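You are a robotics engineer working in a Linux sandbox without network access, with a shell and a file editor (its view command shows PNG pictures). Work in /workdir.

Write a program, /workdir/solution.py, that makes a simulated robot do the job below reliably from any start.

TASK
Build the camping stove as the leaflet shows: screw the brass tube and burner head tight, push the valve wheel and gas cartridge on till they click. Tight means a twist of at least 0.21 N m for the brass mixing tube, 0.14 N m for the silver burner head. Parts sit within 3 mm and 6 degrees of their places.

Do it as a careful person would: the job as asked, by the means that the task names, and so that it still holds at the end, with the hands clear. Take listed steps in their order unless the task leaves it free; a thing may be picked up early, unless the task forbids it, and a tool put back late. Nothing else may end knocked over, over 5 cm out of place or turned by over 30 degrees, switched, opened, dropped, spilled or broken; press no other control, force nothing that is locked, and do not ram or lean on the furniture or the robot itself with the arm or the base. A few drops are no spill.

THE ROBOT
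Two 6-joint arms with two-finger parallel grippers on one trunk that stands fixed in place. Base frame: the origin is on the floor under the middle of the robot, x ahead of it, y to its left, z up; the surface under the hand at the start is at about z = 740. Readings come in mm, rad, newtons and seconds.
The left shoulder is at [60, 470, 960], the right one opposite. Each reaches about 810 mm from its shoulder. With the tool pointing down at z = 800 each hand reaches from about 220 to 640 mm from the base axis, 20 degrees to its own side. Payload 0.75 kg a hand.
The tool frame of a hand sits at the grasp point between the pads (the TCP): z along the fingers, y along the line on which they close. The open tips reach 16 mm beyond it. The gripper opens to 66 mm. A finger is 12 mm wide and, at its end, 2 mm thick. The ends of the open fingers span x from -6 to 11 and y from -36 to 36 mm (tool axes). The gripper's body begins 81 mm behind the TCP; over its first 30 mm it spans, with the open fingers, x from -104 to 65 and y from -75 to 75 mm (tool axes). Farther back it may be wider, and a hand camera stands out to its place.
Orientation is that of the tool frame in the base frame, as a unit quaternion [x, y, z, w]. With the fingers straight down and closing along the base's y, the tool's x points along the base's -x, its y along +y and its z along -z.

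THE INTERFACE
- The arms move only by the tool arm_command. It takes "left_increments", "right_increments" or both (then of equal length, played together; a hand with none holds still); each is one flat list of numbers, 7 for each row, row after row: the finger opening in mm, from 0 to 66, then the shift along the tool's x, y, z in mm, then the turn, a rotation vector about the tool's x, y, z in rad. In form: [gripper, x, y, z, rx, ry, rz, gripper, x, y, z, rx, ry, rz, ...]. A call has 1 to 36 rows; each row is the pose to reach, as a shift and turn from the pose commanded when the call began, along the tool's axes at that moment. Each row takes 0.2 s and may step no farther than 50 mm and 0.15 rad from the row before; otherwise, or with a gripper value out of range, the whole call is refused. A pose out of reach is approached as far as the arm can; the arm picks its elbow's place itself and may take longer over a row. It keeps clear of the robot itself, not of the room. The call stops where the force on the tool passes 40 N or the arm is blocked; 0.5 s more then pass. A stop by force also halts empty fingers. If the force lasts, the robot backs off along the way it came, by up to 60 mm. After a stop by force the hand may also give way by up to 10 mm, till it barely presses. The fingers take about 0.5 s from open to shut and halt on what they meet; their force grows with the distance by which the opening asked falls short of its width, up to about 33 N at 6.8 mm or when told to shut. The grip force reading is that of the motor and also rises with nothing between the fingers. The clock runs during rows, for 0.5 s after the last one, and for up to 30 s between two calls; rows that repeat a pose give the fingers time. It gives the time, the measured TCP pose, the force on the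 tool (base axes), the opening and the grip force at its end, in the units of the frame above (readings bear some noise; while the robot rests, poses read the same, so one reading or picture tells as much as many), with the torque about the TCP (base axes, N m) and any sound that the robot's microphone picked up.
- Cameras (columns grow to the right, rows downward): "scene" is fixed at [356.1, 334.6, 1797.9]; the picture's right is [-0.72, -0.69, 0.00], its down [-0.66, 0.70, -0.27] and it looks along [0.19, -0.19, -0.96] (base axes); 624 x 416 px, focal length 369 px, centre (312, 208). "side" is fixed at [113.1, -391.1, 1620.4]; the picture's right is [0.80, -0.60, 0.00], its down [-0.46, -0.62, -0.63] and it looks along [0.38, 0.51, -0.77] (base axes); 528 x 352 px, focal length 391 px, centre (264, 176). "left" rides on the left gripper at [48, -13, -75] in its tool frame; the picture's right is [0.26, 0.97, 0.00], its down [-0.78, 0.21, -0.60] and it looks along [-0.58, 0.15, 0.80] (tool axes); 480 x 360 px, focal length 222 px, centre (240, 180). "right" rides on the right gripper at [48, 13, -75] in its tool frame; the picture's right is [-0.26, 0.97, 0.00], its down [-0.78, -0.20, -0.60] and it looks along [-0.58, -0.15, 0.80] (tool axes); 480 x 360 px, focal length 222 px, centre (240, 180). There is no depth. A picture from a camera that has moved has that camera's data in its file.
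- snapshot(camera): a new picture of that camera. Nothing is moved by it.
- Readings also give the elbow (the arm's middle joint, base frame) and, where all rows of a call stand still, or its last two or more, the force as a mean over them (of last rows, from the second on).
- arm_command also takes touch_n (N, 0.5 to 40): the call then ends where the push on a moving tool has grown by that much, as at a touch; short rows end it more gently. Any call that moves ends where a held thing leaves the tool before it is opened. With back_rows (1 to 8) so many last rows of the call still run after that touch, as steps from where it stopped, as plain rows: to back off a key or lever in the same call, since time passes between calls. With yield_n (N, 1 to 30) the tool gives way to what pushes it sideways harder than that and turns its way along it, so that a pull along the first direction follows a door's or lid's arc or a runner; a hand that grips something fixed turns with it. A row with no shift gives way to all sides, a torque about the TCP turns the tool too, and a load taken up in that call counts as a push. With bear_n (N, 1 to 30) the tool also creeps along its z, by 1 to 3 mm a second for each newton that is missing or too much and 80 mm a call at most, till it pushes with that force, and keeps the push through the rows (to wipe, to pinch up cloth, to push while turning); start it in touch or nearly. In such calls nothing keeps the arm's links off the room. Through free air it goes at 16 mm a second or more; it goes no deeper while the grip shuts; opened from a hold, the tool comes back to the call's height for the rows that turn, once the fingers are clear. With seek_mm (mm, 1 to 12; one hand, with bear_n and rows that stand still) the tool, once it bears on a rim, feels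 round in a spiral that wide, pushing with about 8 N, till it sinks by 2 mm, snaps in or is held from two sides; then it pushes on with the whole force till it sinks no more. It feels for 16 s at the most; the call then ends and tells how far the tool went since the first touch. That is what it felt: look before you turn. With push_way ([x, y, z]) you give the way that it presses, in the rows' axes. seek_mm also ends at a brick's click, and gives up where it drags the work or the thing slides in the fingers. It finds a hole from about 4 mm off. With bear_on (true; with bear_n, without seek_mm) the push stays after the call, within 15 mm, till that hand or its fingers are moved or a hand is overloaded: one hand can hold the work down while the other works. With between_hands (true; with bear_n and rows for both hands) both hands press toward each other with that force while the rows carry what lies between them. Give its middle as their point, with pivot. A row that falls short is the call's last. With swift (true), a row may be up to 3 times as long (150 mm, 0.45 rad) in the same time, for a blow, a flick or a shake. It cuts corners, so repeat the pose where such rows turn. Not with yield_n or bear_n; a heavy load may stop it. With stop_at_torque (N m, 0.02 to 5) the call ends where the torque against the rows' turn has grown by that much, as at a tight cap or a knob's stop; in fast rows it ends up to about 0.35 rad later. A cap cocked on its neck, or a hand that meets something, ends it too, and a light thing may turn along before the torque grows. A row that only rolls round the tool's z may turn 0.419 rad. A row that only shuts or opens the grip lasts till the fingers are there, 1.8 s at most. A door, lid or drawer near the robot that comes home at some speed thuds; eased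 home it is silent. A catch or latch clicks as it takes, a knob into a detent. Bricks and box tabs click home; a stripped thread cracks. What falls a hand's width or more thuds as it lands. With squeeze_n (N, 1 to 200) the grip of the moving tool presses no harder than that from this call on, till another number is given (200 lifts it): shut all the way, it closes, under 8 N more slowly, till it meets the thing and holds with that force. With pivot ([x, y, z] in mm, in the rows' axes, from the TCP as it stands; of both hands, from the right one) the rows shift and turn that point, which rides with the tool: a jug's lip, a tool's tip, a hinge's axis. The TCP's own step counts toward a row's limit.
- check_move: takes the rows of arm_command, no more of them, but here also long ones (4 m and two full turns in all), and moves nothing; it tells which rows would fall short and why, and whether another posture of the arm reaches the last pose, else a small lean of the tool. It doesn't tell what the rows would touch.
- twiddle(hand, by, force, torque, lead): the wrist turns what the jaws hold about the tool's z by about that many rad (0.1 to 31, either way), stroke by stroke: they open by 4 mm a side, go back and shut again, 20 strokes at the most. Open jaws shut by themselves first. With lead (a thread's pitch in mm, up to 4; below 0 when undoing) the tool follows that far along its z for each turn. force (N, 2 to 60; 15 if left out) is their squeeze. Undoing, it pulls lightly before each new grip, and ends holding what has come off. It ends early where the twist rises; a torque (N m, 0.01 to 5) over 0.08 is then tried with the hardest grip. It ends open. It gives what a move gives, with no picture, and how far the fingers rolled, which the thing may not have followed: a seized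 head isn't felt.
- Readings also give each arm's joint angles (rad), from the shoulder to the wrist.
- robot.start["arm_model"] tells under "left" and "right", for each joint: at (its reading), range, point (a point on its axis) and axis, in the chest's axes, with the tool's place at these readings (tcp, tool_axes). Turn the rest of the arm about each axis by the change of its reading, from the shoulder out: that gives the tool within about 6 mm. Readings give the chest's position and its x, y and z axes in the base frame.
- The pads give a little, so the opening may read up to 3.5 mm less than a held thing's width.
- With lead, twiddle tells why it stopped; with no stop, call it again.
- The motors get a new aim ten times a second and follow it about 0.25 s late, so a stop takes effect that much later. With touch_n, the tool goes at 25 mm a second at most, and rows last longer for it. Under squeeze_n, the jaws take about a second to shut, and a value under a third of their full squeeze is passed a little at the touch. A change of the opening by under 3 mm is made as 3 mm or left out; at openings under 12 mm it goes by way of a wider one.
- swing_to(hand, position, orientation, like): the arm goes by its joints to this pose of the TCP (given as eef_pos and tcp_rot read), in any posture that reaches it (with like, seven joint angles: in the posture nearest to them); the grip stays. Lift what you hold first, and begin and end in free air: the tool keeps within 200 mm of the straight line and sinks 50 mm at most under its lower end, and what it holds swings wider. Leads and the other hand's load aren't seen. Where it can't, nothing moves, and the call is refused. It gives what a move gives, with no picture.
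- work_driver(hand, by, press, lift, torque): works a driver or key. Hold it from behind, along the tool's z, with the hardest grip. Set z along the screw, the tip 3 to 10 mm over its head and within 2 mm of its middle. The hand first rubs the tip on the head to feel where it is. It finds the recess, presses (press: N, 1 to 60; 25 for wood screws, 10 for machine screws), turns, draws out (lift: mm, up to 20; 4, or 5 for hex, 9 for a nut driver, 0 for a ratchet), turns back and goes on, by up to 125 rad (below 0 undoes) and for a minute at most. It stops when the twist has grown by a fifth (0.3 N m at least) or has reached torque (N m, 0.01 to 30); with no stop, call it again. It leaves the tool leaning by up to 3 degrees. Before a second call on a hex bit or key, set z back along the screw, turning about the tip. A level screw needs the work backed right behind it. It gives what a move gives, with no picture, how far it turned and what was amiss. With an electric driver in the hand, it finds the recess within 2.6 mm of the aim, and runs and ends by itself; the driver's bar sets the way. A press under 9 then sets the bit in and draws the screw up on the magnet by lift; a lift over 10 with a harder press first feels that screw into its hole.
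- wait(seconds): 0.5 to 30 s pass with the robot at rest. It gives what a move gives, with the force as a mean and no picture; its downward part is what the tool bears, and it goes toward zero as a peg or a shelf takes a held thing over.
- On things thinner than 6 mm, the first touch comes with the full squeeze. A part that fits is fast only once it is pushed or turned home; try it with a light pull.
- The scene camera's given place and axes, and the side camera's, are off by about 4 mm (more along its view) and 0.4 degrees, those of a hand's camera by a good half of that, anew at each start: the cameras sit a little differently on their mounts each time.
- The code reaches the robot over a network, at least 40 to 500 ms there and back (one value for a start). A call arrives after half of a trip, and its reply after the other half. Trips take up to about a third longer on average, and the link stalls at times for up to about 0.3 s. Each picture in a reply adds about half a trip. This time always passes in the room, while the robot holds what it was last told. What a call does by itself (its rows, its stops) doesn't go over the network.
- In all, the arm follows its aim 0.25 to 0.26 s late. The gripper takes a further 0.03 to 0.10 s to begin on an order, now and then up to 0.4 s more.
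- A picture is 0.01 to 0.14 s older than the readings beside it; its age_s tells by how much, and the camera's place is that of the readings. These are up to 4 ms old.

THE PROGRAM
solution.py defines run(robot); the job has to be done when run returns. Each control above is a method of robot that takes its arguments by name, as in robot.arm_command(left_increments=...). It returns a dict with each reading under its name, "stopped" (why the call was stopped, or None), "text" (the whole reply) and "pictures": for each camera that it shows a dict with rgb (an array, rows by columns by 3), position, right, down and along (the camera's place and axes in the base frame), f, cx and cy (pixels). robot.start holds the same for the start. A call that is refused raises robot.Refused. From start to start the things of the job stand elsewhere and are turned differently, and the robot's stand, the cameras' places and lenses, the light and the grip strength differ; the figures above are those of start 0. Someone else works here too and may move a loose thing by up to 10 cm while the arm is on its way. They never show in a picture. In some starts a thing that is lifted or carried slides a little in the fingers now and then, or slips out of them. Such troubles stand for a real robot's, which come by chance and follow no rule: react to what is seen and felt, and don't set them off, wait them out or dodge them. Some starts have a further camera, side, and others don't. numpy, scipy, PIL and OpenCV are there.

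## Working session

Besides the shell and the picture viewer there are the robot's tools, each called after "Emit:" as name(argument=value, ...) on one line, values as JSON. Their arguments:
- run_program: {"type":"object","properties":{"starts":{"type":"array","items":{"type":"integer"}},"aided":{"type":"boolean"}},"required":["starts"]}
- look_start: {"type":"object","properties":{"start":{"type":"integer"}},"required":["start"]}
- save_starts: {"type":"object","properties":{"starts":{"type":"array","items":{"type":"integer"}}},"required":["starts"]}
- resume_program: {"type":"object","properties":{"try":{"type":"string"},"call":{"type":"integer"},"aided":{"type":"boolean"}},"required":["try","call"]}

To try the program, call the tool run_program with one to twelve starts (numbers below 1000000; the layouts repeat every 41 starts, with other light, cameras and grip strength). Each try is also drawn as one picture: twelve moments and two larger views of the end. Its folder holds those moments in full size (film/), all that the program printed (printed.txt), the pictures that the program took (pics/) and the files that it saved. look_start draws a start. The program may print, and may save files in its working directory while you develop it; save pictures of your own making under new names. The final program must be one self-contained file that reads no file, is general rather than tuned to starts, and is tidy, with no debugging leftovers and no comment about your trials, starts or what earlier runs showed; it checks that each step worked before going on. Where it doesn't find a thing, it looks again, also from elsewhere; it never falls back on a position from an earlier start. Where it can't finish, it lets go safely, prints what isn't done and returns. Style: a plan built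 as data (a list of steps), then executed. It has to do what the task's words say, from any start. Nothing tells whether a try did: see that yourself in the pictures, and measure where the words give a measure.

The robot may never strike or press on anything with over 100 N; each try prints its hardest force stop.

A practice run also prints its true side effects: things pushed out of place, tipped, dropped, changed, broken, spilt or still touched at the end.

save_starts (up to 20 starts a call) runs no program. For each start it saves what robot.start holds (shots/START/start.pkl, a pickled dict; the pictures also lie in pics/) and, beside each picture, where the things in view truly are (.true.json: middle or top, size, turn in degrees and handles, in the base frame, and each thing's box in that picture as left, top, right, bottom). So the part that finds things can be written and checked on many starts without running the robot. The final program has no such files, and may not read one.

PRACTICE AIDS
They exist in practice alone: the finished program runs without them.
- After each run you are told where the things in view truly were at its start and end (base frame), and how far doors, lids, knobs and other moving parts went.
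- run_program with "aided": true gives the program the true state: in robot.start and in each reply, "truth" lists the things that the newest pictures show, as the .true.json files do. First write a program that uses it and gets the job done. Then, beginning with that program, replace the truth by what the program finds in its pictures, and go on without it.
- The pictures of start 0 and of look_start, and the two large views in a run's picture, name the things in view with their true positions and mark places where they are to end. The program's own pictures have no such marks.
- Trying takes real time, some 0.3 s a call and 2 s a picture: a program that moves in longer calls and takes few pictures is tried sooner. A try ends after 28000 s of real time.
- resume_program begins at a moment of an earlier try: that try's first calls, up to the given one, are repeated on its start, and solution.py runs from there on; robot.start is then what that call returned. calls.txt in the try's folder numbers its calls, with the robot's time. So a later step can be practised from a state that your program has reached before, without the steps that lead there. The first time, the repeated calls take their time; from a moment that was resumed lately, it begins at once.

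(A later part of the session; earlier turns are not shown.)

```bash
cd /workdir && cat src/f_bench.py src/b_vis.py
```

```text
# ---------------------------------------------------------------- the bench
def spread(x, y, z, rx, ry, rz):
    """Covariance of a pose from its standard deviations (mm and degrees)."""
    return np.diag([x, y, z, rx * DEG, ry * DEG, rz * DEG]) ** 2


def carried(cov, T):
    """A pose covariance in the axes of a frame that has the pose T in the former one."""
    R, (x, y, z) = T[:3, :3], T[:3, 3]
    A = block_diag(R.T, R.T)
    A[:3, 3:] = -R.T @ np.array([[0, -z, y], [z, 0, -x], [-y, x, 0]])
    return A @ cov @ A.T


FIRM = spread(0.1, 0.1, 0.1, 0.1, 0.1, 0.1)


class Thing:
    """A thing with its pose on what bears it: the board, another thing, or a hand."""

    def __init__(self, name, shape, T, landmark=False, lost=False):
        self.name, self.shape, self.landmark = name, shape, landmark
        self.bearer, self.rest, self.cov, self.lost = None, T, FIRM, lost

    @property
    def holder(self):
        return self.bearer if isinstance(self.bearer, Arm) else None

    @property
    def T(self):
        if self.bearer is None:
            return self.rest
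        return (self.holder.tool() if self.holder else self.bearer.T) @ self.rest

    @property
    def spot(self):
        """The point of the board under the thing's middle."""
        return put(self.T, self.shape.ball[0]) * [1, 1, 0]

    def within(self, other):
        """Whether this is the other thing or is borne by it."""
        return self is other or isinstance(self.bearer, Thing) and self.bearer.within(other)

    def lay(self, bearer, cov, T=None):
        T = self.T if T is None else T
        self.bearer, self.rest, self.cov, self.lost = bearer, np.eye(4), cov, False
        self.rest = inv(self.T) @ T

    def lose(self):
        """Notes that the thing has to be looked for; till then it counts as lying under its last place."""
        T = self.T.copy()
        T[2, 3] -= put(T, self.shape.skin)[:, 2].min()
        self.lay(None, spread(5, 5, 1, 1, 1, 5), T)
        self.lost = True

    def relabel(self, S):
        """Counts the thing as turned by S, which leaves it looking the same."""
        self.rest, self.cov = self.rest @ S, carried(self.cov, S)


class Bench:
    """What is known of the things, and the means to look at them and to keep clear of them."""

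    def __init__(self, robot):
        self.robot = robot
        self.arms = self.left, self.right = Arm(robot, "left"), Arm(robot, "right")
        self.things = {}
        self.add("table", TABLE, np.eye(4))
        self.add("leaflet", LEAFLET, np.eye(4))
        self.add("board", BOARD, np.eye(4), landmark=True)
        self.add("body", BODY, np.eye(4), landmark=True)
        self.add("cartridge", CARTRIDGE, shift(115, -141.9, 32.5) @ turn(EX, np.pi / 2))
        for name, shape in (("dish", DISH), ("tube", TUBE), ("head", HEAD), ("wheel", WHEEL)):
            self.add(name, shape, shift(z=-500), lost=True)
        for k, T in enumerate(PETAL_RACKS):
            self.add(f"petal {k + 1}", PETAL, T @ turn(EX, 2.16 * DEG), landmark=True)
        for k, T in enumerate(ARM_RACKS):
            self.add(f"pot arm {k + 1}", POT_ARM, T @ turn(EX, 2.4 * DEG), landmark=True)

    def add(self, name, *args, **options):
        self.things[name] = Thing(name, *args, **options)

    def other(self, arm):
        return self.left if arm is self.right else self.right

    def shift_board(self, T):
        """Notes where the board lies in the base frame."""
        for arm in self.arms:
            arm.board = pose(T[:3, 3], rot(EZ * rotvec(T)[2]))

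    def listen(self):
        for arm in self.arms:
            arm.heard = ""

    def snapped(self):
        """Whether a catch has been heard to take since listen."""
        return any("snap" in arm.heard for arm in self.arms)

    # Looking.
    def picture(self, camera):
        return Picture(self.robot.snapshot(camera=camera)["pictures"][camera])

    def screens(self, arm, without):
        back = inv(arm.camera())
        screens = [(shape(round(a.gap)), back @ a.tool(), 1.5)
                   for shape, a in ((finger_shape, arm), (hand_shape, self.other(arm)))]
        for thing in self.things.values():
            if thing not in without and thing.shape not in (TABLE, LEAFLET):
                doubt = np.sqrt(np.trace(thing.cov[:3, :3]))
                screens.append((thing.shape, back @ thing.T, -0.15 if doubt < 1 else min(doubt, 4)))
        return screens

    def look(self, arm):
        """Takes a picture with the hand's camera and learns from the landmarks where the hand is."""
        picture = self.picture(arm.side)
        arm.q = arm.chain.solve(picture.given @ inv(arm.mount), arm.q)
        landmarks = [thing for thing in self.things.values() if thing.landmark]
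        shape = Shape(2.5)
        for thing in landmarks:
            shape.add(thing.shape, thing.T)
        J = arm.expect()
        blur = carried(spread(0.1, 0.1, 0.2, 0.04, 0.04, 0.04), inv(arm.camera()))
        fit = Fit(picture, shape, inv(arm.camera()), J @ arm.cov @ J.T + blur, self.screens(arm, landmarks))
        fit.search(1200).refine()
        picture.located = fit.support > 0.5 and fit.count > 40 and fit.surprise < 6
        if picture.located:
            arm.learn(fit, J)
        TRACE("look", arm, fit)
        return picture

    def fit(self, arm, picture, thing, T=None, cov=None):
        """Fits a thing, with all that it bears, to the hand's picture, near where it is expected."""
        T, cov = thing.T if T is None else T, thing.cov if cov is None else cov
        parts = [part for part in self.things.values() if part.within(thing)]
        shape = Shape(thing.shape.step)
        for part in parts:
            shape.add(part.shape, inv(thing.T) @ part.T)
        wide, narrow = (Fit(picture, shape, inv(arm.camera()) @ T, cov, self.screens(arm, parts)) for _ in range(2))
        # Print and clutter may lead the coarse search astray.
        return max(wide.search().refine(), narrow.search(blurs=[1.5]).refine(), key=lambda fit: fit.merit)

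    def measure(self, arm, picture, thing, doubt=0, least=0.55):
        """Corrects a thing's pose from the hand's picture; tells whether it was there."""
        fit = self.fit(arm, picture, thing, cov=thing.cov + doubt)
        TRACE(thing.name, arm, fit)
        if fit.support < least or fit.count < 15:
            return False
        thing.rest, thing.cov = thing.rest @ nudge(fit.x), fit.cov
        return True

    # Keeping clear.
    def clearance(self, arm, q, opening=None, load=None, ignore=(), limit=30.0):
        """The least distance from the arm, and from a load (shape, pose in the tool), to other things."""
        T = arm.tool(q)
        bodies = [(hand_shape(round(arm.opening if opening is None else opening)), T)]
        if load:
            bodies.append((load[0], T @ load[1]))
        others = [(thing.shape, thing.T) for thing in self.things.values()
                  if thing not in ignore and thing.bearer is not arm]
        other = self.other(arm)
        if other not in ignore:
            others.append((hand_shape(round(other.gap), 25), other.tool()))
        frames = [inv(arm.board) @ F for F in arm.chain.frames(q)]
        links = np.linspace(frames[2][:3, 3], frames[4][:3, 3], 16)
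        for shape, S in others:
            for body, B in bodies:
                limit = apart(body, B, shape, S, limit)
            limit = min(limit, shape.distance(put(inv(S), links), limit + 32) - 32)
        return limit

    def clear(self, arm, a, b, margin):
        """Whether the straight way between two postures keeps the margin, or gains it from its ends."""
        load = arm.held and (arm.held.shape, arm.held.rest)
        length = np.abs(b - a) @ [650, 650, 500, 250, 250, 110]
        ends = [self.clearance(arm, q, load=load, limit=margin) for q in (a, b)]
        done = 0.0
        while done < length:
            wanted = min(margin, *(end - 2 + 0.06 * max(0, far - 60) for end, far in zip(ends, (done, length - done))))
            room = self.clearance(arm, a + (b - a) * done / length, load=load, limit=margin + 60)
            if room < wanted:
                return False
            done += max(12, 1.5 * (room - wanted))
        return True

    def detours(self, arm, q):
        """Postures by way of which a hand may leave or reach the posture q; the nearest first."""
        T = arm.tool(q)
        ways = [-T[:3, 2], EZ] + ([(T @ arm.held.rest)[:3, 2]] if arm.held else [])
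        near = [arm.solve(pose(way * far) @ T, q) for far in (30, 55, 100) for way in ways]
        near += [q + [0, -k * share, k * (share - 1), 0, k, 0] for k in (0.12, 0.3, 0.5) for share in (1, 1.6)]
        return sorted((p for p in near if p is not None), key=lambda p: np.abs(p - q).sum())

    def route(self, arm, goal, margin=20):
        """A way through free air to a posture: straight, or with a detour at either end."""
        rng, ends = np.random.default_rng(2), []
        for q in (arm.q, goal):
            near = self.detours(arm, q)
            near += [near[rng.integers(len(near))] + rng.normal(0, [0.1, 0.15, 0.2, 0.2, 0.3, 0.2]) for _ in range(25)]
            ends.append([tuple(q)] + [tuple(p) for p in near if arm.chain.easy(p)])

        @lru_cache(None)
        def clear(a, b):
            return a == b or self.clear(arm, np.array(a), np.array(b), margin)

        for i, j in sorted(np.ndindex(*map(len, ends)), key=sum)[:300]:
            up, down = ends[0][i], ends[1][j]
            if clear(ends[0][0], up) and clear(down, ends[1][0]) and clear(up, down):
                NOTE("route", i, j) if i + j > 8 else None
                return np.array(list(dict.fromkeys([ends[0][0], up, down, ends[1][0]])))
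        raise Trouble(f"there is no free way for the {arm.side} hand")

    def travel(self, arm, goal):
        stops = self.route(arm, goal)
        arm.follow([q for a, b in zip(stops, stops[1:]) for q in np.linspace(a, b, 9)[1:]])

    def park(self, arm):
        """Takes a hand up and out to its own side, where it hides nothing from the fixed cameras."""
        if np.abs(arm.parking - arm.q).max() > 0.1:
            self.travel(arm, arm.parking)

    def viewpoint(self, arm, point, heading, tilt, distance, row=100):
        """The posture in which the camera sees a point from that far, or None."""
        R = rot(EZ * heading) @ rot(EY * -tilt) @ np.diag([-1.0, 1.0, -1.0])
        offset = put(arm.seat(), unit([0, (row - 180) / 222, 1]) * distance)
        q = arm.solve(pose(np.asarray(point) - R @ offset, R))
        load = arm.held and (arm.held.shape, arm.held.rest)
        return q if q is not None and self.clearance(arm, q, load=load) > 15 else None

    def visit(self, arm, point, heading, tilt, distance):
        """Goes to see a point about from there (heading is off the shoulder's bearing); tells whether it can."""
        views = (self.viewpoint(arm, point, arm.bearing(point) + heading * share, tilt + more, distance + farther)
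                 for farther in (0, 60) for share in (1, 0.7, 0.4) for more in np.arange(0, 1.1, 0.2))
        q = next((q for q in views if q is not None), None)
        if q is not None:
            self.travel(arm, q)
        return q is not None


# ---------------------------------------------------------------- pictures
class Picture:
    """A camera picture with the means to find edges in it. Camera axes: right, down, along."""

    def __init__(self, shot):
        self.rgb = np.asarray(shot["rgb"])[..., :3]
        self.f = float(shot["f"])
        self.centre = np.array([shot["cx"] - 0.5, shot["cy"] - 0.5])
        axes = np.array([shot["right"], shot["down"], shot["along"]], float).T
        self.given = pose(shot["position"], Rotation.from_matrix(axes).as_matrix())
        self.size = np.array(self.rgb.shape[1::-1])
        self.smooth = cv2.GaussianBlur(self.rgb.astype(np.float32), (0, 0), 0.6)
        grey = self.rgb.mean(2).astype(np.float32)
        self.grain = float(np.median(np.abs(cv2.Laplacian(grey, cv2.CV_32F)))) / 3
        self._maps = {}

    def project(self, points):
        return self.centre + self.f * points[..., :2] / np.maximum(points[..., 2:], 1.0)

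    def ray(self, pixel):
        return np.r_[(np.asarray(pixel) - self.centre) / self.f, 1.0]

    def sample(self, pixels, image=None):
        pixels = pixels.astype(np.float32)
        image = self.smooth if image is None else image
        return cv2.remap(image, pixels[..., 0], pixels[..., 1], cv2.INTER_LINEAR,
                         borderMode=cv2.BORDER_REPLICATE)

    def faint(self, brightness):
        """The change per pixel that is half way to a clear edge."""
        return 1.0 + 0.7 * self.grain + 0.035 * brightness

    def edge_maps(self, blur):
        """Edge evidence for 8 directions of the edge's normal, spread over blur pixels."""
        if blur not in self._maps:
            gx, gy = (cv2.Sobel(self.smooth, cv2.CV_32F, dx, 1 - dx) / 8 for dx in (1, 0))
            xx, xy, yy = (gx * gx).mean(2), (gx * gy).mean(2), (gy * gy).mean(2)
            angle = 0.5 * np.arctan2(2 * xy, xx - yy)
            power = xx + yy
            power /= power + (1.5 * self.faint(self.smooth.mean(2))) ** 2
            maps = []
            for k in range(8):
                m = (power * np.cos(angle - k * np.pi / 8) ** 8).astype(np.float32)
                m = cv2.GaussianBlur(m, (0, 0), blur) - cv2.GaussianBlur(m, (0, 0), 3 * blur + 3)
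                maps.append(m)
            self._maps[blur] = np.array(maps)
        return self._maps[blur]

    def evidence(self, pixels, normals, blur):
        """The evidence for edges with these normals (edge, 2) at these pixels (edge, 2, trial)."""
        bins = np.rint(np.arctan2(normals[:, 1], normals[:, 0]) * 8 / np.pi).astype(int) % 8
        u, v = (np.rint(pixels[:, k]).astype(int).clip(0, self.size[k] - 1) for k in (0, 1))
        return self.edge_maps(blur)[bins[:, None], v, u]

    def edges_across(self, pixels, normals, reach):
        """Offsets and strengths (0 to 1) of the edges along each normal; strength 0 where none."""
        offsets = np.arange(-reach - 1, reach + 1.01, 0.5)
        tangents = normals[:, ::-1] * [1, -1]
        base = pixels[:, None] + offsets[:, None] * normals[:, None]
        profile = sum(self.sample(base + t * tangents[:, None]) for t in (-1.6, -0.8, 0, 0.8, 1.6)) / 5
        change = np.sqrt(((profile[:, 2:] - profile[:, :-2]) ** 2).mean(2))
        a, b, c = change[:, :-2], change[:, 1:-1], change[:, 2:]
        peak = (b > a) & (b >= c)
        where = offsets[2:-2] + 0.25 * (c - a) / np.maximum(2 * b - a - c, 1e-6) * peak
        strength = b ** 2 / (b ** 2 + self.faint(profile[:, 2:-2].mean(2)) ** 2)
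        nearby = cv2.dilate(b, np.ones((1, 11), np.uint8))
        return where, strength * peak * (b / np.maximum(nearby, 1e-6))


class Fit:
    """Fits a shape to the edges in a picture.

    The shape's pose in the camera is T @ nudge(x), where x is expected near zero with the
    covariance prior. screens lists what may hide it, as (shape, pose in the camera, margin).
    """

    def __init__(self, picture, shape, T, prior, screens=()):
        self.picture, self.shape, self.start, self.screens = picture, shape, T, screens
        self.prior = self.cov = prior
        self.stiffness = np.linalg.inv(prior)
        self.x = np.zeros(6)
        self.support, self.count = 0.0, 0

    @property
    def T(self):
        return self.start @ nudge(self.x)

    @property
    def surprise(self):
        """How many standard deviations the result lies from what was expected."""
        return np.sqrt(self.x @ self.stiffness @ self.x)

    @property
    def merit(self):
        return self.support * (self.count > 20) - 0.005 * self.surprise

    def visible(self):
        """The edge points in view, with their tangents."""
        picture, T = self.picture, self.T
        eye = inv(T)[:3, 3]
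        points, tangents = self.shape.outline(eye)
        local = put(T, points)
        pixels = picture.project(local)
        keep = (local[:, 2] > 25) & (pixels > 4).all(1) & (pixels < picture.size - 5).all(1)
        keep &= np.abs((tangents @ T[:3, :3].T * local).sum(1)) < 0.97 * np.linalg.norm(local, axis=1)
        # Far edges are thinned to about one point in two pixels.
        density = np.minimum(1, self.shape.step * picture.f / local[keep, 2] / 2)
        keep[keep] = np.diff(np.floor(np.r_[0, np.cumsum(density)])) > 0
        keep[keep] = ~self.shape.hides(eye, points[keep])
        for other, S, margin in self.screens:
            back = inv(S)
            keep[keep] = ~other.hides(back[:3, 3], put(back, local[keep]), margin)
        self.count = int(keep.sum())
        return points[keep], tangents[keep]

    def linear(self, points, tangents):
        """The points' pixels, the normals of their edges, and how the pixels move with x."""
        project, T = self.picture.project, self.T
        pixels = project(put(T, points))
        along = project(put(T, points + 0.01 * tangents)) - pixels
        normals = along[:, ::-1] * [1, -1] / np.maximum(np.linalg.norm(along, axis=1)[:, None], 1e-9)
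        slopes = [project(put(self.start @ nudge(self.x + d), points)) - pixels for d in 1e-5 * np.eye(6)]
        return pixels, normals, np.stack(slopes, -1) / 1e-5

    def search(self, tries=600, blurs=(10, 6, 3, 1.5)):
        """Random search over the prior, from coarse to fine, for the most edge evidence."""
        rng = np.random.default_rng(1)
        scatter = self.prior
        for blur in blurs:
            pixels, normals, slopes = self.linear(*self.visible())
            if self.count < 8:
                break
            if np.median(np.einsum("nij,jk,nik->n", slopes, self.prior, slopes)) < (0.7 * blur) ** 2:
                continue
            pick = rng.permutation(len(pixels))[:300]
            origin = self.x
            for _ in range(4):
                trial = rng.multivariate_normal(self.x, scatter, tries, method="eigh")
                trial[0] = self.x
                at = pixels[pick, :, None] + slopes[pick] @ (trial - origin).T
                score = self.picture.evidence(at, normals[pick], blur).sum(0) * blur / 2
                score -= 0.02 * np.einsum("ni,ij,nj->n", trial, self.stiffness, trial)
                best = trial[np.argsort(-score)[:tries // 16]]
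                self.x = best[0]
                away = best - self.x
                scatter = 0.8 * away.T @ away / len(best) + 0.2 * scatter
            scatter = scatter + 0.01 * self.prior
        return self

    def refine(self, widths=(2, 1.4, 1, 0.7, 0.7)):
        """Robust least squares on the nearest edges, in ever narrower bands."""
        for n, width in enumerate(widths):
            if n % 2 == 0:
                seen = self.visible()
            if self.count < 8:
                self.x, self.cov, self.support = np.zeros(6), self.prior, 0.0
                break
            pixels, normals, slopes = self.linear(*seen)
            where, strength = self.picture.edges_across(pixels, normals, np.ceil(2.5 * width + 1))
            J, step = np.einsum("ni,nij->nj", normals, slopes), np.zeros(6)
            for _ in range(4):
                like = (strength * np.exp(-0.5 * ((where - (J @ step)[:, None]) / width) ** 2)) ** 2
                total = like.sum(1) + 1e-9
                share = total / (total + 0.1)
                weight = share * 0.3 / width ** 2
                self.cov = np.linalg.inv(self.stiffness + J.T @ (weight[:, None] * J))
                step = self.cov @ (J.T @ (weight * (like * where).sum(1) / total) - self.stiffness @ self.x)
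            self.x = self.x + step
            self.support = share.mean()
        return self
```

```bash
cd /workdir && cat src/g_grasp.py src/h_find.py
```

```text
# ---------------------------------------------------------------- choosing hands and grasps
LIFT = np.array([0, 0, 22.0])
PADS = np.array([3.0, 0, 13])
LYING = spread(1.0, 1.0, 0.2, 0.2, 0.2, 1.0)
RACKED = carried(spread(0.5, 0.3, 0.2, 4, 0.5, 1.0), shift(z=-4))


def pinch(tip, tilt, heading=0.0):
    """The tool's pose with the middle of the finger ends at tip, leaning about its closing line."""
    return pose(tip) @ turn(EZ, heading) @ turn(EY, tilt) @ DOWN @ shift(-3, 0, -16)


class Sort:
    """A sort of part: its width in the fingers, the opening and the room (mm) to take it with, its grasps as
    (tool pose in the part, cost), how many of its turns look alike, and the poses in which it may lie about.
    """

    def __init__(self, width, opening, room, grasps, turns, rests=(np.eye(4),), doubt=LYING):
        self.width, self.opening, self.room, self.rests, self.doubt = width, opening, room, rests, doubt
        self.flat = width < 6
        self.grasps = sorted(grasps, key=lambda grasp: grasp[1])
        self.turns = [turn(EZ, 2 * np.pi * k / turns) for k in range(turns)]


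def swivels(T, angles):
    return [turn(EZ, angle * DEG) @ T for angle in angles]


def round_grasps(middle, least, headings=(0.0,)):
    """Grasps across an upright round part: the pads at height middle, the ends above least."""
    grasps = []
    for tilt in np.arange(-50, 51, 10) * DEG:
        height = max(middle - 8 * np.cos(tilt), least + 6 * abs(np.sin(tilt)))
        for heading in headings:
            tip = rot(EZ * heading) @ [-5 * np.sin(tilt), 0, height]
            grasps.append((pinch(tip, tilt, heading), 6 * tilt ** 2))
    return grasps


def plate_grasps(points, tilts):
    """Grasps of a plate by its faces, with the pads at these (x, z, cost)."""
    return [(pinch((x - 6 * np.sin(tilt), 0, z - 6 * np.cos(tilt)), tilt), cost + 1.5 * tilt ** 2)
            for x, z, cost in points for tilt in np.array(tilts) * DEG]


def blind(grasp):
    """Whether the fingers hide a plate's foot from the hand's camera in this grasp."""
    foot = put(inv(grasp), [(-8, 0, 0), (8, 0, 0)]) - [48, 0, -75]
    return (np.abs(foot[:, 0] / foot[:, 2] + 0.17) > 0.22).all()


def cartridge_grasps():
    """Grasps across the cartridge; the tool lies at right angles to it or leans along it."""
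    return [(shift(z=z) @ turn(EY, np.pi / 2 + tilt) @ shift(z=-beyond) @ pinch((0, 0, 0), 0),
             ((z - 100) / 25) ** 2 + 2 * tilt ** 2 + (14 - beyond) / 4)
            for z in (100, 120, 140) for tilt in np.arange(-45, 46, 15) * DEG for beyond in (14, 9, 5, 3)]


def pot_arm_grasps():
    grasps = plate_grasps([(0, 48, 0), (0, 61, 0.5), (0, 32, 1.5)], range(-80, 81, 10))
    return grasps + [(turn(EZ, np.pi) @ G, cost) for G, cost in grasps]


def petal_grasps():
    points = [(0, 38, 0), (0, 48, 0.5), (15, 41, 1), (-15, 41, 1), (12, 28, 1.5), (-12, 28, 1.5)]
    return plate_grasps(points, range(-90, 91, 10))


SORTS = {
    DISH: Sort(54.1, 66, 3, round_grasps(9, 5.6, (0.0, np.pi)), 3, swivels(np.eye(4), range(0, 120, 5))),
    TUBE: Sort(19.6, 40, 4, round_grasps(16, 6.5), 24),
    HEAD: Sort(42.2, 60, 1.5, round_grasps(6, 2.4), 24),
    WHEEL: Sort(25, 42, 2.5, round_grasps(11, 3.5), 24),
    POT_ARM: Sort(3, 22, 6, pot_arm_grasps(), 1, doubt=RACKED),
    PETAL: Sort(2, 20, 6, petal_grasps(), 2, doubt=RACKED),
    CARTRIDGE: Sort(65, 66, 4, cartridge_grasps(), 36, swivels(shift(0, 92, 32.5) @ turn(EX, np.pi / 2), range(0, 360, 5)),
                    spread(1, 1, 2, 0.5, 0.5, 0.01)),
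}


def way_out(thing):
    """The shift that takes a part clear of what it stands on or in."""
    return LIFT[2] * thing.T[:3, 2] if SORTS[thing.shape].flat and thing.T[2, 2] > 0.8 else LIFT


class Way:
    """How a hand holds a part at some place: which of its like turns, the grasp and the posture."""

    def __init__(self, arm, place, turn, grasp, cost, q):
        self.arm, self.turn, self.grasp, self.cost, self.q = arm, turn, grasp, cost, q
        self.T, self.lean = place @ turn, np.eye(4)


def cheapest(plans):
    """The best of some plans (cost, way, way)."""
    return min(plans, key=lambda plan: plan[0], default=(np.inf, None, None))


class Planner:
    """Finds the hands, grasps and postures in which a part can be taken, passed on and set down."""

    def __init__(self, bench):
        self.bench = bench
        self.awkward = []  # (arm, posture) that couldn't be got to
        self.blocked = []  # spots of the board on which a part wouldn't come down

    def strain(self, arm, q):
        """The cost of a posture: it grows toward the ends of the arm's reach and of its joints."""
        if q is None:
            return np.inf
        stretch = arm.chain.stretch(arm.chain.tool(q))
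        room = np.minimum(q - arm.chain.low, arm.chain.high - q)[[1, 3, 4, 5]].min()
        failures = sum(hand is arm and np.abs(q - bad).max() < 0.3 for hand, bad in self.awkward)
        return (max(0, stretch - 575) / 15) ** 2 + (max(0, 0.5 - room) / 0.3) ** 2 + (max(0, 0.5 - abs(q[4])) / 0.3) ** 2 \
            + (max(0, 90 - arm.chain.elbow_room(q)) / 35) ** 2 + 0.03 * q[5] ** 2 + 0.2 * q[3] ** 2 + 2 * failures

    def way(self, arm, thing, place, turns, grasp, out, back=45):
        """The easiest way to hold a part at a place, in one of these turns, or None.

        out is the shift (board axes) that takes the part clear; the open hand leaves backward.
        """
        sort, bench = SORTS[thing.shape], self.bench
        ignore = thing, bench.other(arm)
        postures = [(S, arm.solve(place @ S @ grasp)) for S in turns]
        ways = [Way(arm, place, S, grasp, self.strain(arm, q), q) for S, q in postures if q is not None]
        best = None
        for way in sorted(ways, key=lambda way: way.cost):
            if best and way.cost >= best.cost:
                break
            tool = way.T @ grasp
            stops = [(tool @ shift(z=-far), sort.opening) for far in range(0, back + 1, 15)]
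            stops += [(pose(out * share) @ tool, sort.width) for share in (1, 0.5) if out.any()]
            room = sort.room
            for T, opening in stops:
                q = arm.solve(T, way.q)
                inside = q is not None and np.abs(q - way.q).max() < 0.7 and arm.chain.elbow_room(q) > 20
                room = bench.clearance(arm, q, opening, ignore=ignore, limit=room) if inside else 0
                if room < 1:
                    break
            else:
                way.cost += 4 * (1 - room / sort.room) ** 2
                best = way if not best or way.cost < best.cost else best
        return best

    def options(self, thing, place, out):
        """The easiest way to hold a part at a place, for each hand and grasp."""
        sort, ways = SORTS[thing.shape], {}
        for arm, (k, (grasp, cost)) in itertools.product(self.bench.arms, enumerate(sort.grasps)):
            way = self.way(arm, thing, place, sort.turns, grasp, out)
            if way:
                way.cost += cost / 2
                ways[arm, k] = way
        return ways

    def carries(self, thing, place, out):
        """The way to bring a held part to a place, if there is one; a plate may come leaning a little."""
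        key, ways = (thing.holder, None), []
        for angle in (0, 2.5, -2.5) if SORTS[thing.shape].flat else (0,):
            lean = turn(EY, angle * DEG)
            way = self.way(thing.holder, thing, place @ lean, SORTS[thing.shape].turns, inv(thing.rest), out)
            if way:
                way.cost, way.lean = way.cost + abs(angle) / 3, lean
                ways.append(way)
        return {key: min(ways, key=lambda way: way.cost)} if ways else {}

    def takes(self, thing):
        """The ways to take a part where it is."""
        if thing.holder:
            return {(thing.holder, None): Way(thing.holder, thing.T, np.eye(4), inv(thing.rest), 0, thing.holder.q)}
        return self.options(thing, thing.T, way_out(thing))

    def direct(self, takes, sets):
        """The best plan to take and set down with the same hand and grasp."""
        return cheapest((takes[key].cost + sets[key].cost, takes[key], sets[key]) for key in takes if key in sets)

    def free_spots(self, thing):
        """Free spots of the board for a part to stand on, those first that are near both shoulders."""
        arms, given = self.bench.arms, []
        others = [other for other in self.bench.things.values() if other is not thing and other.shape not in (TABLE, BOARD)]
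        spots = [shift(x, y) for x in range(-135, 136, 10) for y in range(-450, 120, 10)]
        for T in sorted(spots, key=lambda T: max(arm.distance(T[:3, 3]) for arm in arms)):
            if all(np.linalg.norm(T - S) > 25 for S in given) \
                    and all(np.linalg.norm(T[:3, 3] - spot) > 90 for spot in self.blocked) \
                    and apart(thing.shape, T @ shift(z=1), RACKS, np.eye(4), 10) >= 10 \
                    and all(apart(thing.shape, T, other.shape, other.T, 12) >= 12 for other in others):
                given.append(T)
                yield T @ turn(EZ, len(given) * 25 * DEG)

    def halt(self, thing, takes, sets):
        """The best plan to stand a part on the board on its way: (cost, way to take it, way to stand it)."""
        plans = []
        for T in self.free_spots(thing):
            there = self.options(thing, T, LIFT)
            held = self.carries(thing, T, LIFT) if thing.holder else there
            cost, take, set_down = self.direct(takes, held)
            plans.append((cost + self.direct(there, sets)[0], take, set_down))
            if len(plans) >= (5 if cheapest(plans)[0] < 8 else 15):
                break
        return cheapest(plans)

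    def meeting(self, thing, takes, sets):
        """The best plan to pass a part on in the air: (cost, way to take it, the two hands' ways there)."""
        sort, plans = SORTS[thing.shape], []
        # If a held part needs a new grasp, the other hand may keep it meanwhile.
        spare = [Way(self.bench.other(thing.holder), thing.T, np.eye(4), grasp, 8 + cost, None)
                 for grasp, cost in sort.grasps if thing.holder]
        pairs = sorted(((a, b) for a in takes.values() for b in [*sets.values(), *spare] if a.arm is not b.arm),
                       key=lambda pair: pair[0].cost + pair[1].cost)
        stages = [(0, 0, sort.width, sort.width)] + [(one, two, *openings) for far in (0, 20) for one, two, openings in (
            (0, far, (sort.width, sort.opening)), (far, 0, (sort.opening, sort.width)))]
        roomy = ((a, b, S) for a, b in pairs for S in sort.turns
                 if np.linalg.norm(put(a.grasp, PADS) - put(S @ b.grasp, PADS)) > 17
                 and all(apart(hand_shape(round(first), 30), a.grasp @ shift(z=-one),
                               hand_shape(round(second)), S @ b.grasp @ shift(z=-two), 6) >= 6
                         for one, two, first, second in stages))
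        for a, b, S in itertools.islice(roomy, 10):
            for heading, tilt in itertools.product(range(0, 360, 20), range(-60, 61, 20)):
                T = inv(a.arm.board) @ shift(370, 0, 950) @ turn(EZ, heading * DEG) @ turn(EY, tilt * DEG)
                ways = [Way(way.arm, T, U, way.grasp, 0, way.arm.solve(T @ U @ way.grasp))
                        for way, U in ((a, np.eye(4)), (b, S))]
                cost = a.cost + b.cost
                for way in ways:
                    along = (way.T @ way.grasp)[:3, 2]
                    cost += self.strain(way.arm, way.q) + 3 * max(0, along[2] + 0.4)
                    cost += 3 * max(0, along[1] * np.sign(way.arm.chain.shoulder[1]) + 0.3)
                plans.append((cost, a, ways))
        return cheapest(plans)

    def stroke(self, thing):
        """The best plan to turn a round part: (cost, way at the start of a stroke, angle of the stroke)."""
        sort, plans = SORTS[thing.shape], []
        place, step = pose(thing.T[:3, 3]), 2 * np.pi / len(sort.turns)
        for arm, (grasp, cost) in itertools.product(self.bench.arms, sort.grasps):
            if cheapest(plans)[0] < cost + 2:
                continue
            ways = [self.way(arm, thing, place, [S], grasp, np.zeros(3), back=15) for S in sort.turns]
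            for first, way in enumerate(ways):
                run = [way]
                while way and len(run) < 12:
                    after = ways[first - len(run)]
                    if not after or np.abs(after.q - run[-1].q).max() > 0.6:
                        break
                    run.append(after)
                    angle = step * (len(run) - 1)
                    plans.append((cost + 6 / angle + max(way.cost for way in run), run[0], angle))
        return cheapest(plans)


# ---------------------------------------------------------------- finding things
STOVE = Shape(2.5).add(BOARD).add(BODY)
TONES = np.array([[1 / 3, 2, 0], [1 / 3, -2, -2], [1 / 3, 0, 2]], np.float32)  # brightness, redness, blueness

# How a part shows from afar: the radius of its core and of a ring of bare board round it, its
# height, and by how much the core's tones differ from the ring's, on a log scale.
LOOKS = {
    DISH: (50, 76, 8, (-1.0, 0.25, 0.24)),
    TUBE: (10, 23, 10, (-0.45, 0.6, -1.2)),
    HEAD: (15, 28, 10, (0.3, 0.23, 0.14)),
    WHEEL: (9, 20, 12, (-0.5, 0.21, 0.19)),
    CARTRIDGE: (26, 70, 50, (0.05, -0.5, 0.85)),
    PETAL: (16, 42, 2, (-0.1, 0.6, -1.0)),
    POT_ARM: (6, 24, 2, (0.3, 0.2, 0.14)),
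}


def lattice(x, y, z, step):
    """Points that fill the given spans of x and y, at one height."""
    return np.mgrid[x[0]:x[1] + step / 2:step, y[0]:y[1] + step / 2:step, z:z + 1][..., 0].transpose(1, 2, 0).astype(float)


def scan(picture, camera, shape, turns, spots):
    """Tries a shape on each spot in each turn; gives the best pose of each turn, the best of all first."""
    back, spots, found = inv(camera), spots.reshape(-1, 3), []
    for S in turns:
        fit = Fit(picture, shape, back @ pose(spots.mean(0)) @ S, np.eye(6))
        points, tangents = (values[::1 + fit.count // 400] for values in fit.visible())
        if len(points):
            pixels = picture.project(put(back, put(S, points) + spots[:, None]))
            score = picture.evidence(pixels.transpose(1, 2, 0), fit.linear(points, tangents)[1], 1.5).mean(0)
            found.append((score.max(), pose(spots[score.argmax()]) @ S))
    return [T for _, T in sorted(found, key=lambda pair: -pair[0])]


class Finder:
    """Finds the board and the loose parts: roughly with the fixed cameras, exactly with a hand's."""

    def __init__(self, bench):
        self.bench, self.robot = bench, bench.robot
        self.fixed = [name for name in ("scene", "side") if name in self.robot.start["pictures"]]
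        self.cameras = {}

    def arms(self, picture):
        """The arms, roughly, in the axes of a picture's camera."""
        shape, cube = Shape(), 50 * np.array(list(itertools.product((-1, 1), repeat=3)))
        for arm in self.bench.arms:
            frames = [inv(picture.given) @ F for F in arm.chain.frames(arm.q)]
            shape.add(hand_shape(66, 10), frames[6])
            for a, b in ((0, 2), (2, 4)):
                shape.block(frames[a][:3, 3] + cube, frames[b][:3, 3] + cube)
        return shape

    def fit_board(self, picture, T, doubt):
        """The camera's pose in the board's frame, from a guess of the board's pose in the camera; or None."""
        fit = Fit(picture, STOVE, T, doubt, [(self.arms(picture), np.eye(4), 5)]).search().refine()
        TRACE("board", None, fit)
        return inv(fit.T) if fit.support > 0.42 and fit.count > 150 else None

    def find_board(self):
        """Looks for the board with one camera after another."""
        turns = [turn(EZ, yaw * DEG) for yaw in range(-20, 21, 2)]
        for name in self.fixed * 2 + ["left", "right"]:
            picture = self.bench.picture(name) if name in self.fixed else Picture(self.robot.start["pictures"][name])
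            T = scan(picture, picture.given, STOVE, turns, lattice((300, 700), (-200, 400), 755, 8))[0]
            camera = self.fit_board(picture, inv(picture.given) @ T, spread(6, 6, 6, 0.5, 0.5, 1.2))
            if camera is not None:
                return self.bench.shift_board(picture.given @ inv(camera))
        raise Trouble("the board with the stove isn't to be seen")

    def overview(self, name, slid=3.0):
        """A fixed camera's picture and its pose in the board's frame; the board may have slid by some mm."""
        picture = self.bench.picture(name)
        if name in self.cameras:
            T, doubt = inv(self.cameras[name]), spread(slid, slid, 0.3, 0.03, 0.03, 0.15 * slid)
        else:
            T, doubt = inv(picture.given) @ self.bench.left.board, spread(9, 9, 8, 0.6, 0.6, 0.8)
        camera = self.fit_board(picture, T, doubt)
        self.cameras[name] = inv(T) if camera is None else camera
        return picture, self.cameras[name]

    def blobs(self, picture, camera, thing):
        """The spots on and round the board that look like a part, each as (score, point)."""
        core, outer, height, tones = LOOKS[thing.shape]
        grid = lattice((-260, 260), (-620, 480), height, 2)
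        pixels = picture.project(put(inv(camera), grid))
        image = np.log(picture.sample(pixels) + 8) @ TONES
        disc = cv2.getStructuringElement(cv2.MORPH_ELLIPSE, (core // 2 * 2 + 1,) * 2).astype(np.float32)
        middle, soft = cv2.filter2D(image, -1, disc / disc.sum()), cv2.GaussianBlur(image, (0, 0), 1)
        slack = np.array([0.25, 0.05, 0.05]) + 0.25 * np.abs(tones)
        score = np.mean([np.exp(-0.5 * (((middle - np.roll(soft, step, (0, 1)) - tones) / slack) ** 2).sum(2))
                         for step in np.rint(ring(outer / 2, 16)[:, :2]).astype(int)], 0)
        score = cv2.GaussianBlur(score * ((pixels > 0) & (pixels < picture.size)).all(2), (0, 0), 1 + core / 8)
        peaks = (score == cv2.dilate(score, np.ones((15, 15), np.uint8))) & (score > 0.12)
        points = grid[peaks]
        hidden = self.arms(picture).hides(np.zeros(3), put(inv(camera), points), 5)
        for other in self.bench.things.values():
            if other is not thing and not other.lost and other.shape is not TABLE and other.bearer is None:
                back = inv(other.T)
                shape = RACKS if other.shape is BOARD else other.shape
                hidden |= shape.hides(put(back, camera[:3, 3]), put(back, points), 3)
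        return list(zip(score[peaks][~hidden], points[~hidden] * [1, 1, 0]))

    def spots(self, thing, views):
        """Where a part seems to lie by some pictures, the likeliest spot first."""
        blobs, spots = [blob for view in views for blob in self.blobs(*view, thing)], []
        votes = [(sum(score for score, other in blobs if np.linalg.norm(other - point) < 15) + own, point)
                 for own, point in blobs]
        for _, point in sorted(votes, key=lambda vote: -vote[0]):
            if all(np.linalg.norm(point - other) > 20 for other in spots):
                spots.append(point)
        NOTE("spots", thing.name, *[np.r_[p[:2], v] for v, p in sorted(votes, key=lambda vote: -vote[0])[:4]])
        return spots

    def survey(self):
        """Sees with the fixed cameras where the loose round parts lie; gives the views."""
        for arm in self.bench.arms:
            self.bench.park(arm)
        views = [self.overview(name) for name in self.fixed]
        for thing in self.bench.things.values():
            if thing.shape in (DISH, TUBE, HEAD, WHEEL) and thing.bearer is None:
                spots = self.spots(thing, views)
                if spots and (thing.lost or all(np.linalg.norm(spot - thing.spot) > 25 for spot in spots)):
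                    thing.lay(None, spread(4, 4, 0.3, 0.2, 0.2, 1), pose(spots[0]))
        return views

    def close_look(self, point, distance):
        """Looks down at a point with the nearer hand's camera; gives the arm and the picture."""
        bench = self.bench
        for arm in sorted(bench.arms, key=lambda arm: arm.distance(point)):
            for tilt, heading in itertools.product((-0.4, -0.2, 0, 0.2, 0.4, 0.7), (0, 0.5, -0.5)):
                q = bench.viewpoint(arm, point, arm.bearing(point) + heading, tilt, distance, row=120)
                if q is not None and arm.chain.easy(q):
                    bench.park(bench.other(arm))
                    arm.opening = 66.0
                    bench.travel(arm, q)
                    return arm, bench.look(arm)
        return None, None

    def inspect(self, thing, spot, again=True):
        """Looks from close by whether a part lies about at a spot, and notes its pose if it does."""
        bench, sort, size = self.bench, SORTS[thing.shape], thing.shape.ball[1]
        before = [] if thing.lost else [thing.T]
        thing.lay(None, thing.cov, pose(spot) @ sort.rests[0])
        arm, picture = self.close_look(spot, 150 + 1.2 * size)
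        if arm is None:
            return False
        reach = 14 + 0.55 * size
        fit, edge = None, max(abs(spot[0]) - 165, abs(spot[1] + 60) - 440) > -35
        # At the board's edge, a part may hang over it, or lie on the table.
        for height, tilt in [(0, 0)] + [(0, 8), (-15, 0)] * int(edge):
            spots = spot + lattice((-reach, reach), (-reach, reach), height, 2 + size // 40)
            doubt = spread(1, 1, 0.2 + 0.3 * tilt, tilt, tilt, 3)
            best = max((bench.fit(arm, picture, thing, T, sort.doubt + carried(doubt, pose(R=T[:3, :3])))
                        for T in scan(picture, arm.camera(), thing.shape, sort.rests, spots)[:4] + before),
                       key=lambda fit: fit.merit, default=None)
            TRACE(thing.name, arm, best) if best else None
            if best and best.count > 30 and best.support > (fit.support + 0.07 if fit else 0.42):
                fit = best
        if fit is None:
            return False
        thing.lay(None, fit.cov, arm.camera() @ fit.T)
        # What was off the middle of the view is looked at once more.
        return not again or np.linalg.norm(thing.spot - spot) < 25 or self.inspect(thing, thing.spot, False)

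    def guesses(self, thing):
        """Spots at which to look for a part: by the fixed cameras, then by the hands' cameras."""
        last = [thing.spot] if thing.T[2, 3] > -100 else []
        self.survey()
        yield from [thing.spot] * int(thing.T[2, 3] > -100)
        yield from self.spots(thing, self.survey())[:2] + last
        for y in (-150, -400, 100, 300):
            arm, picture = self.close_look(np.array([0.0, y, 0]), 330)
            if arm:
                yield from self.spots(thing, [(picture, arm.camera())])[:2]

    def locate(self, thing):
        """Finds a loose part."""
        for spot in self.guesses(thing):
            if self.inspect(thing, spot):
                return
        thing.lay(None, FIRM, shift(z=-500))
        thing.lost = True
        raise Trouble(f"the {thing.name} isn't to be found")
```

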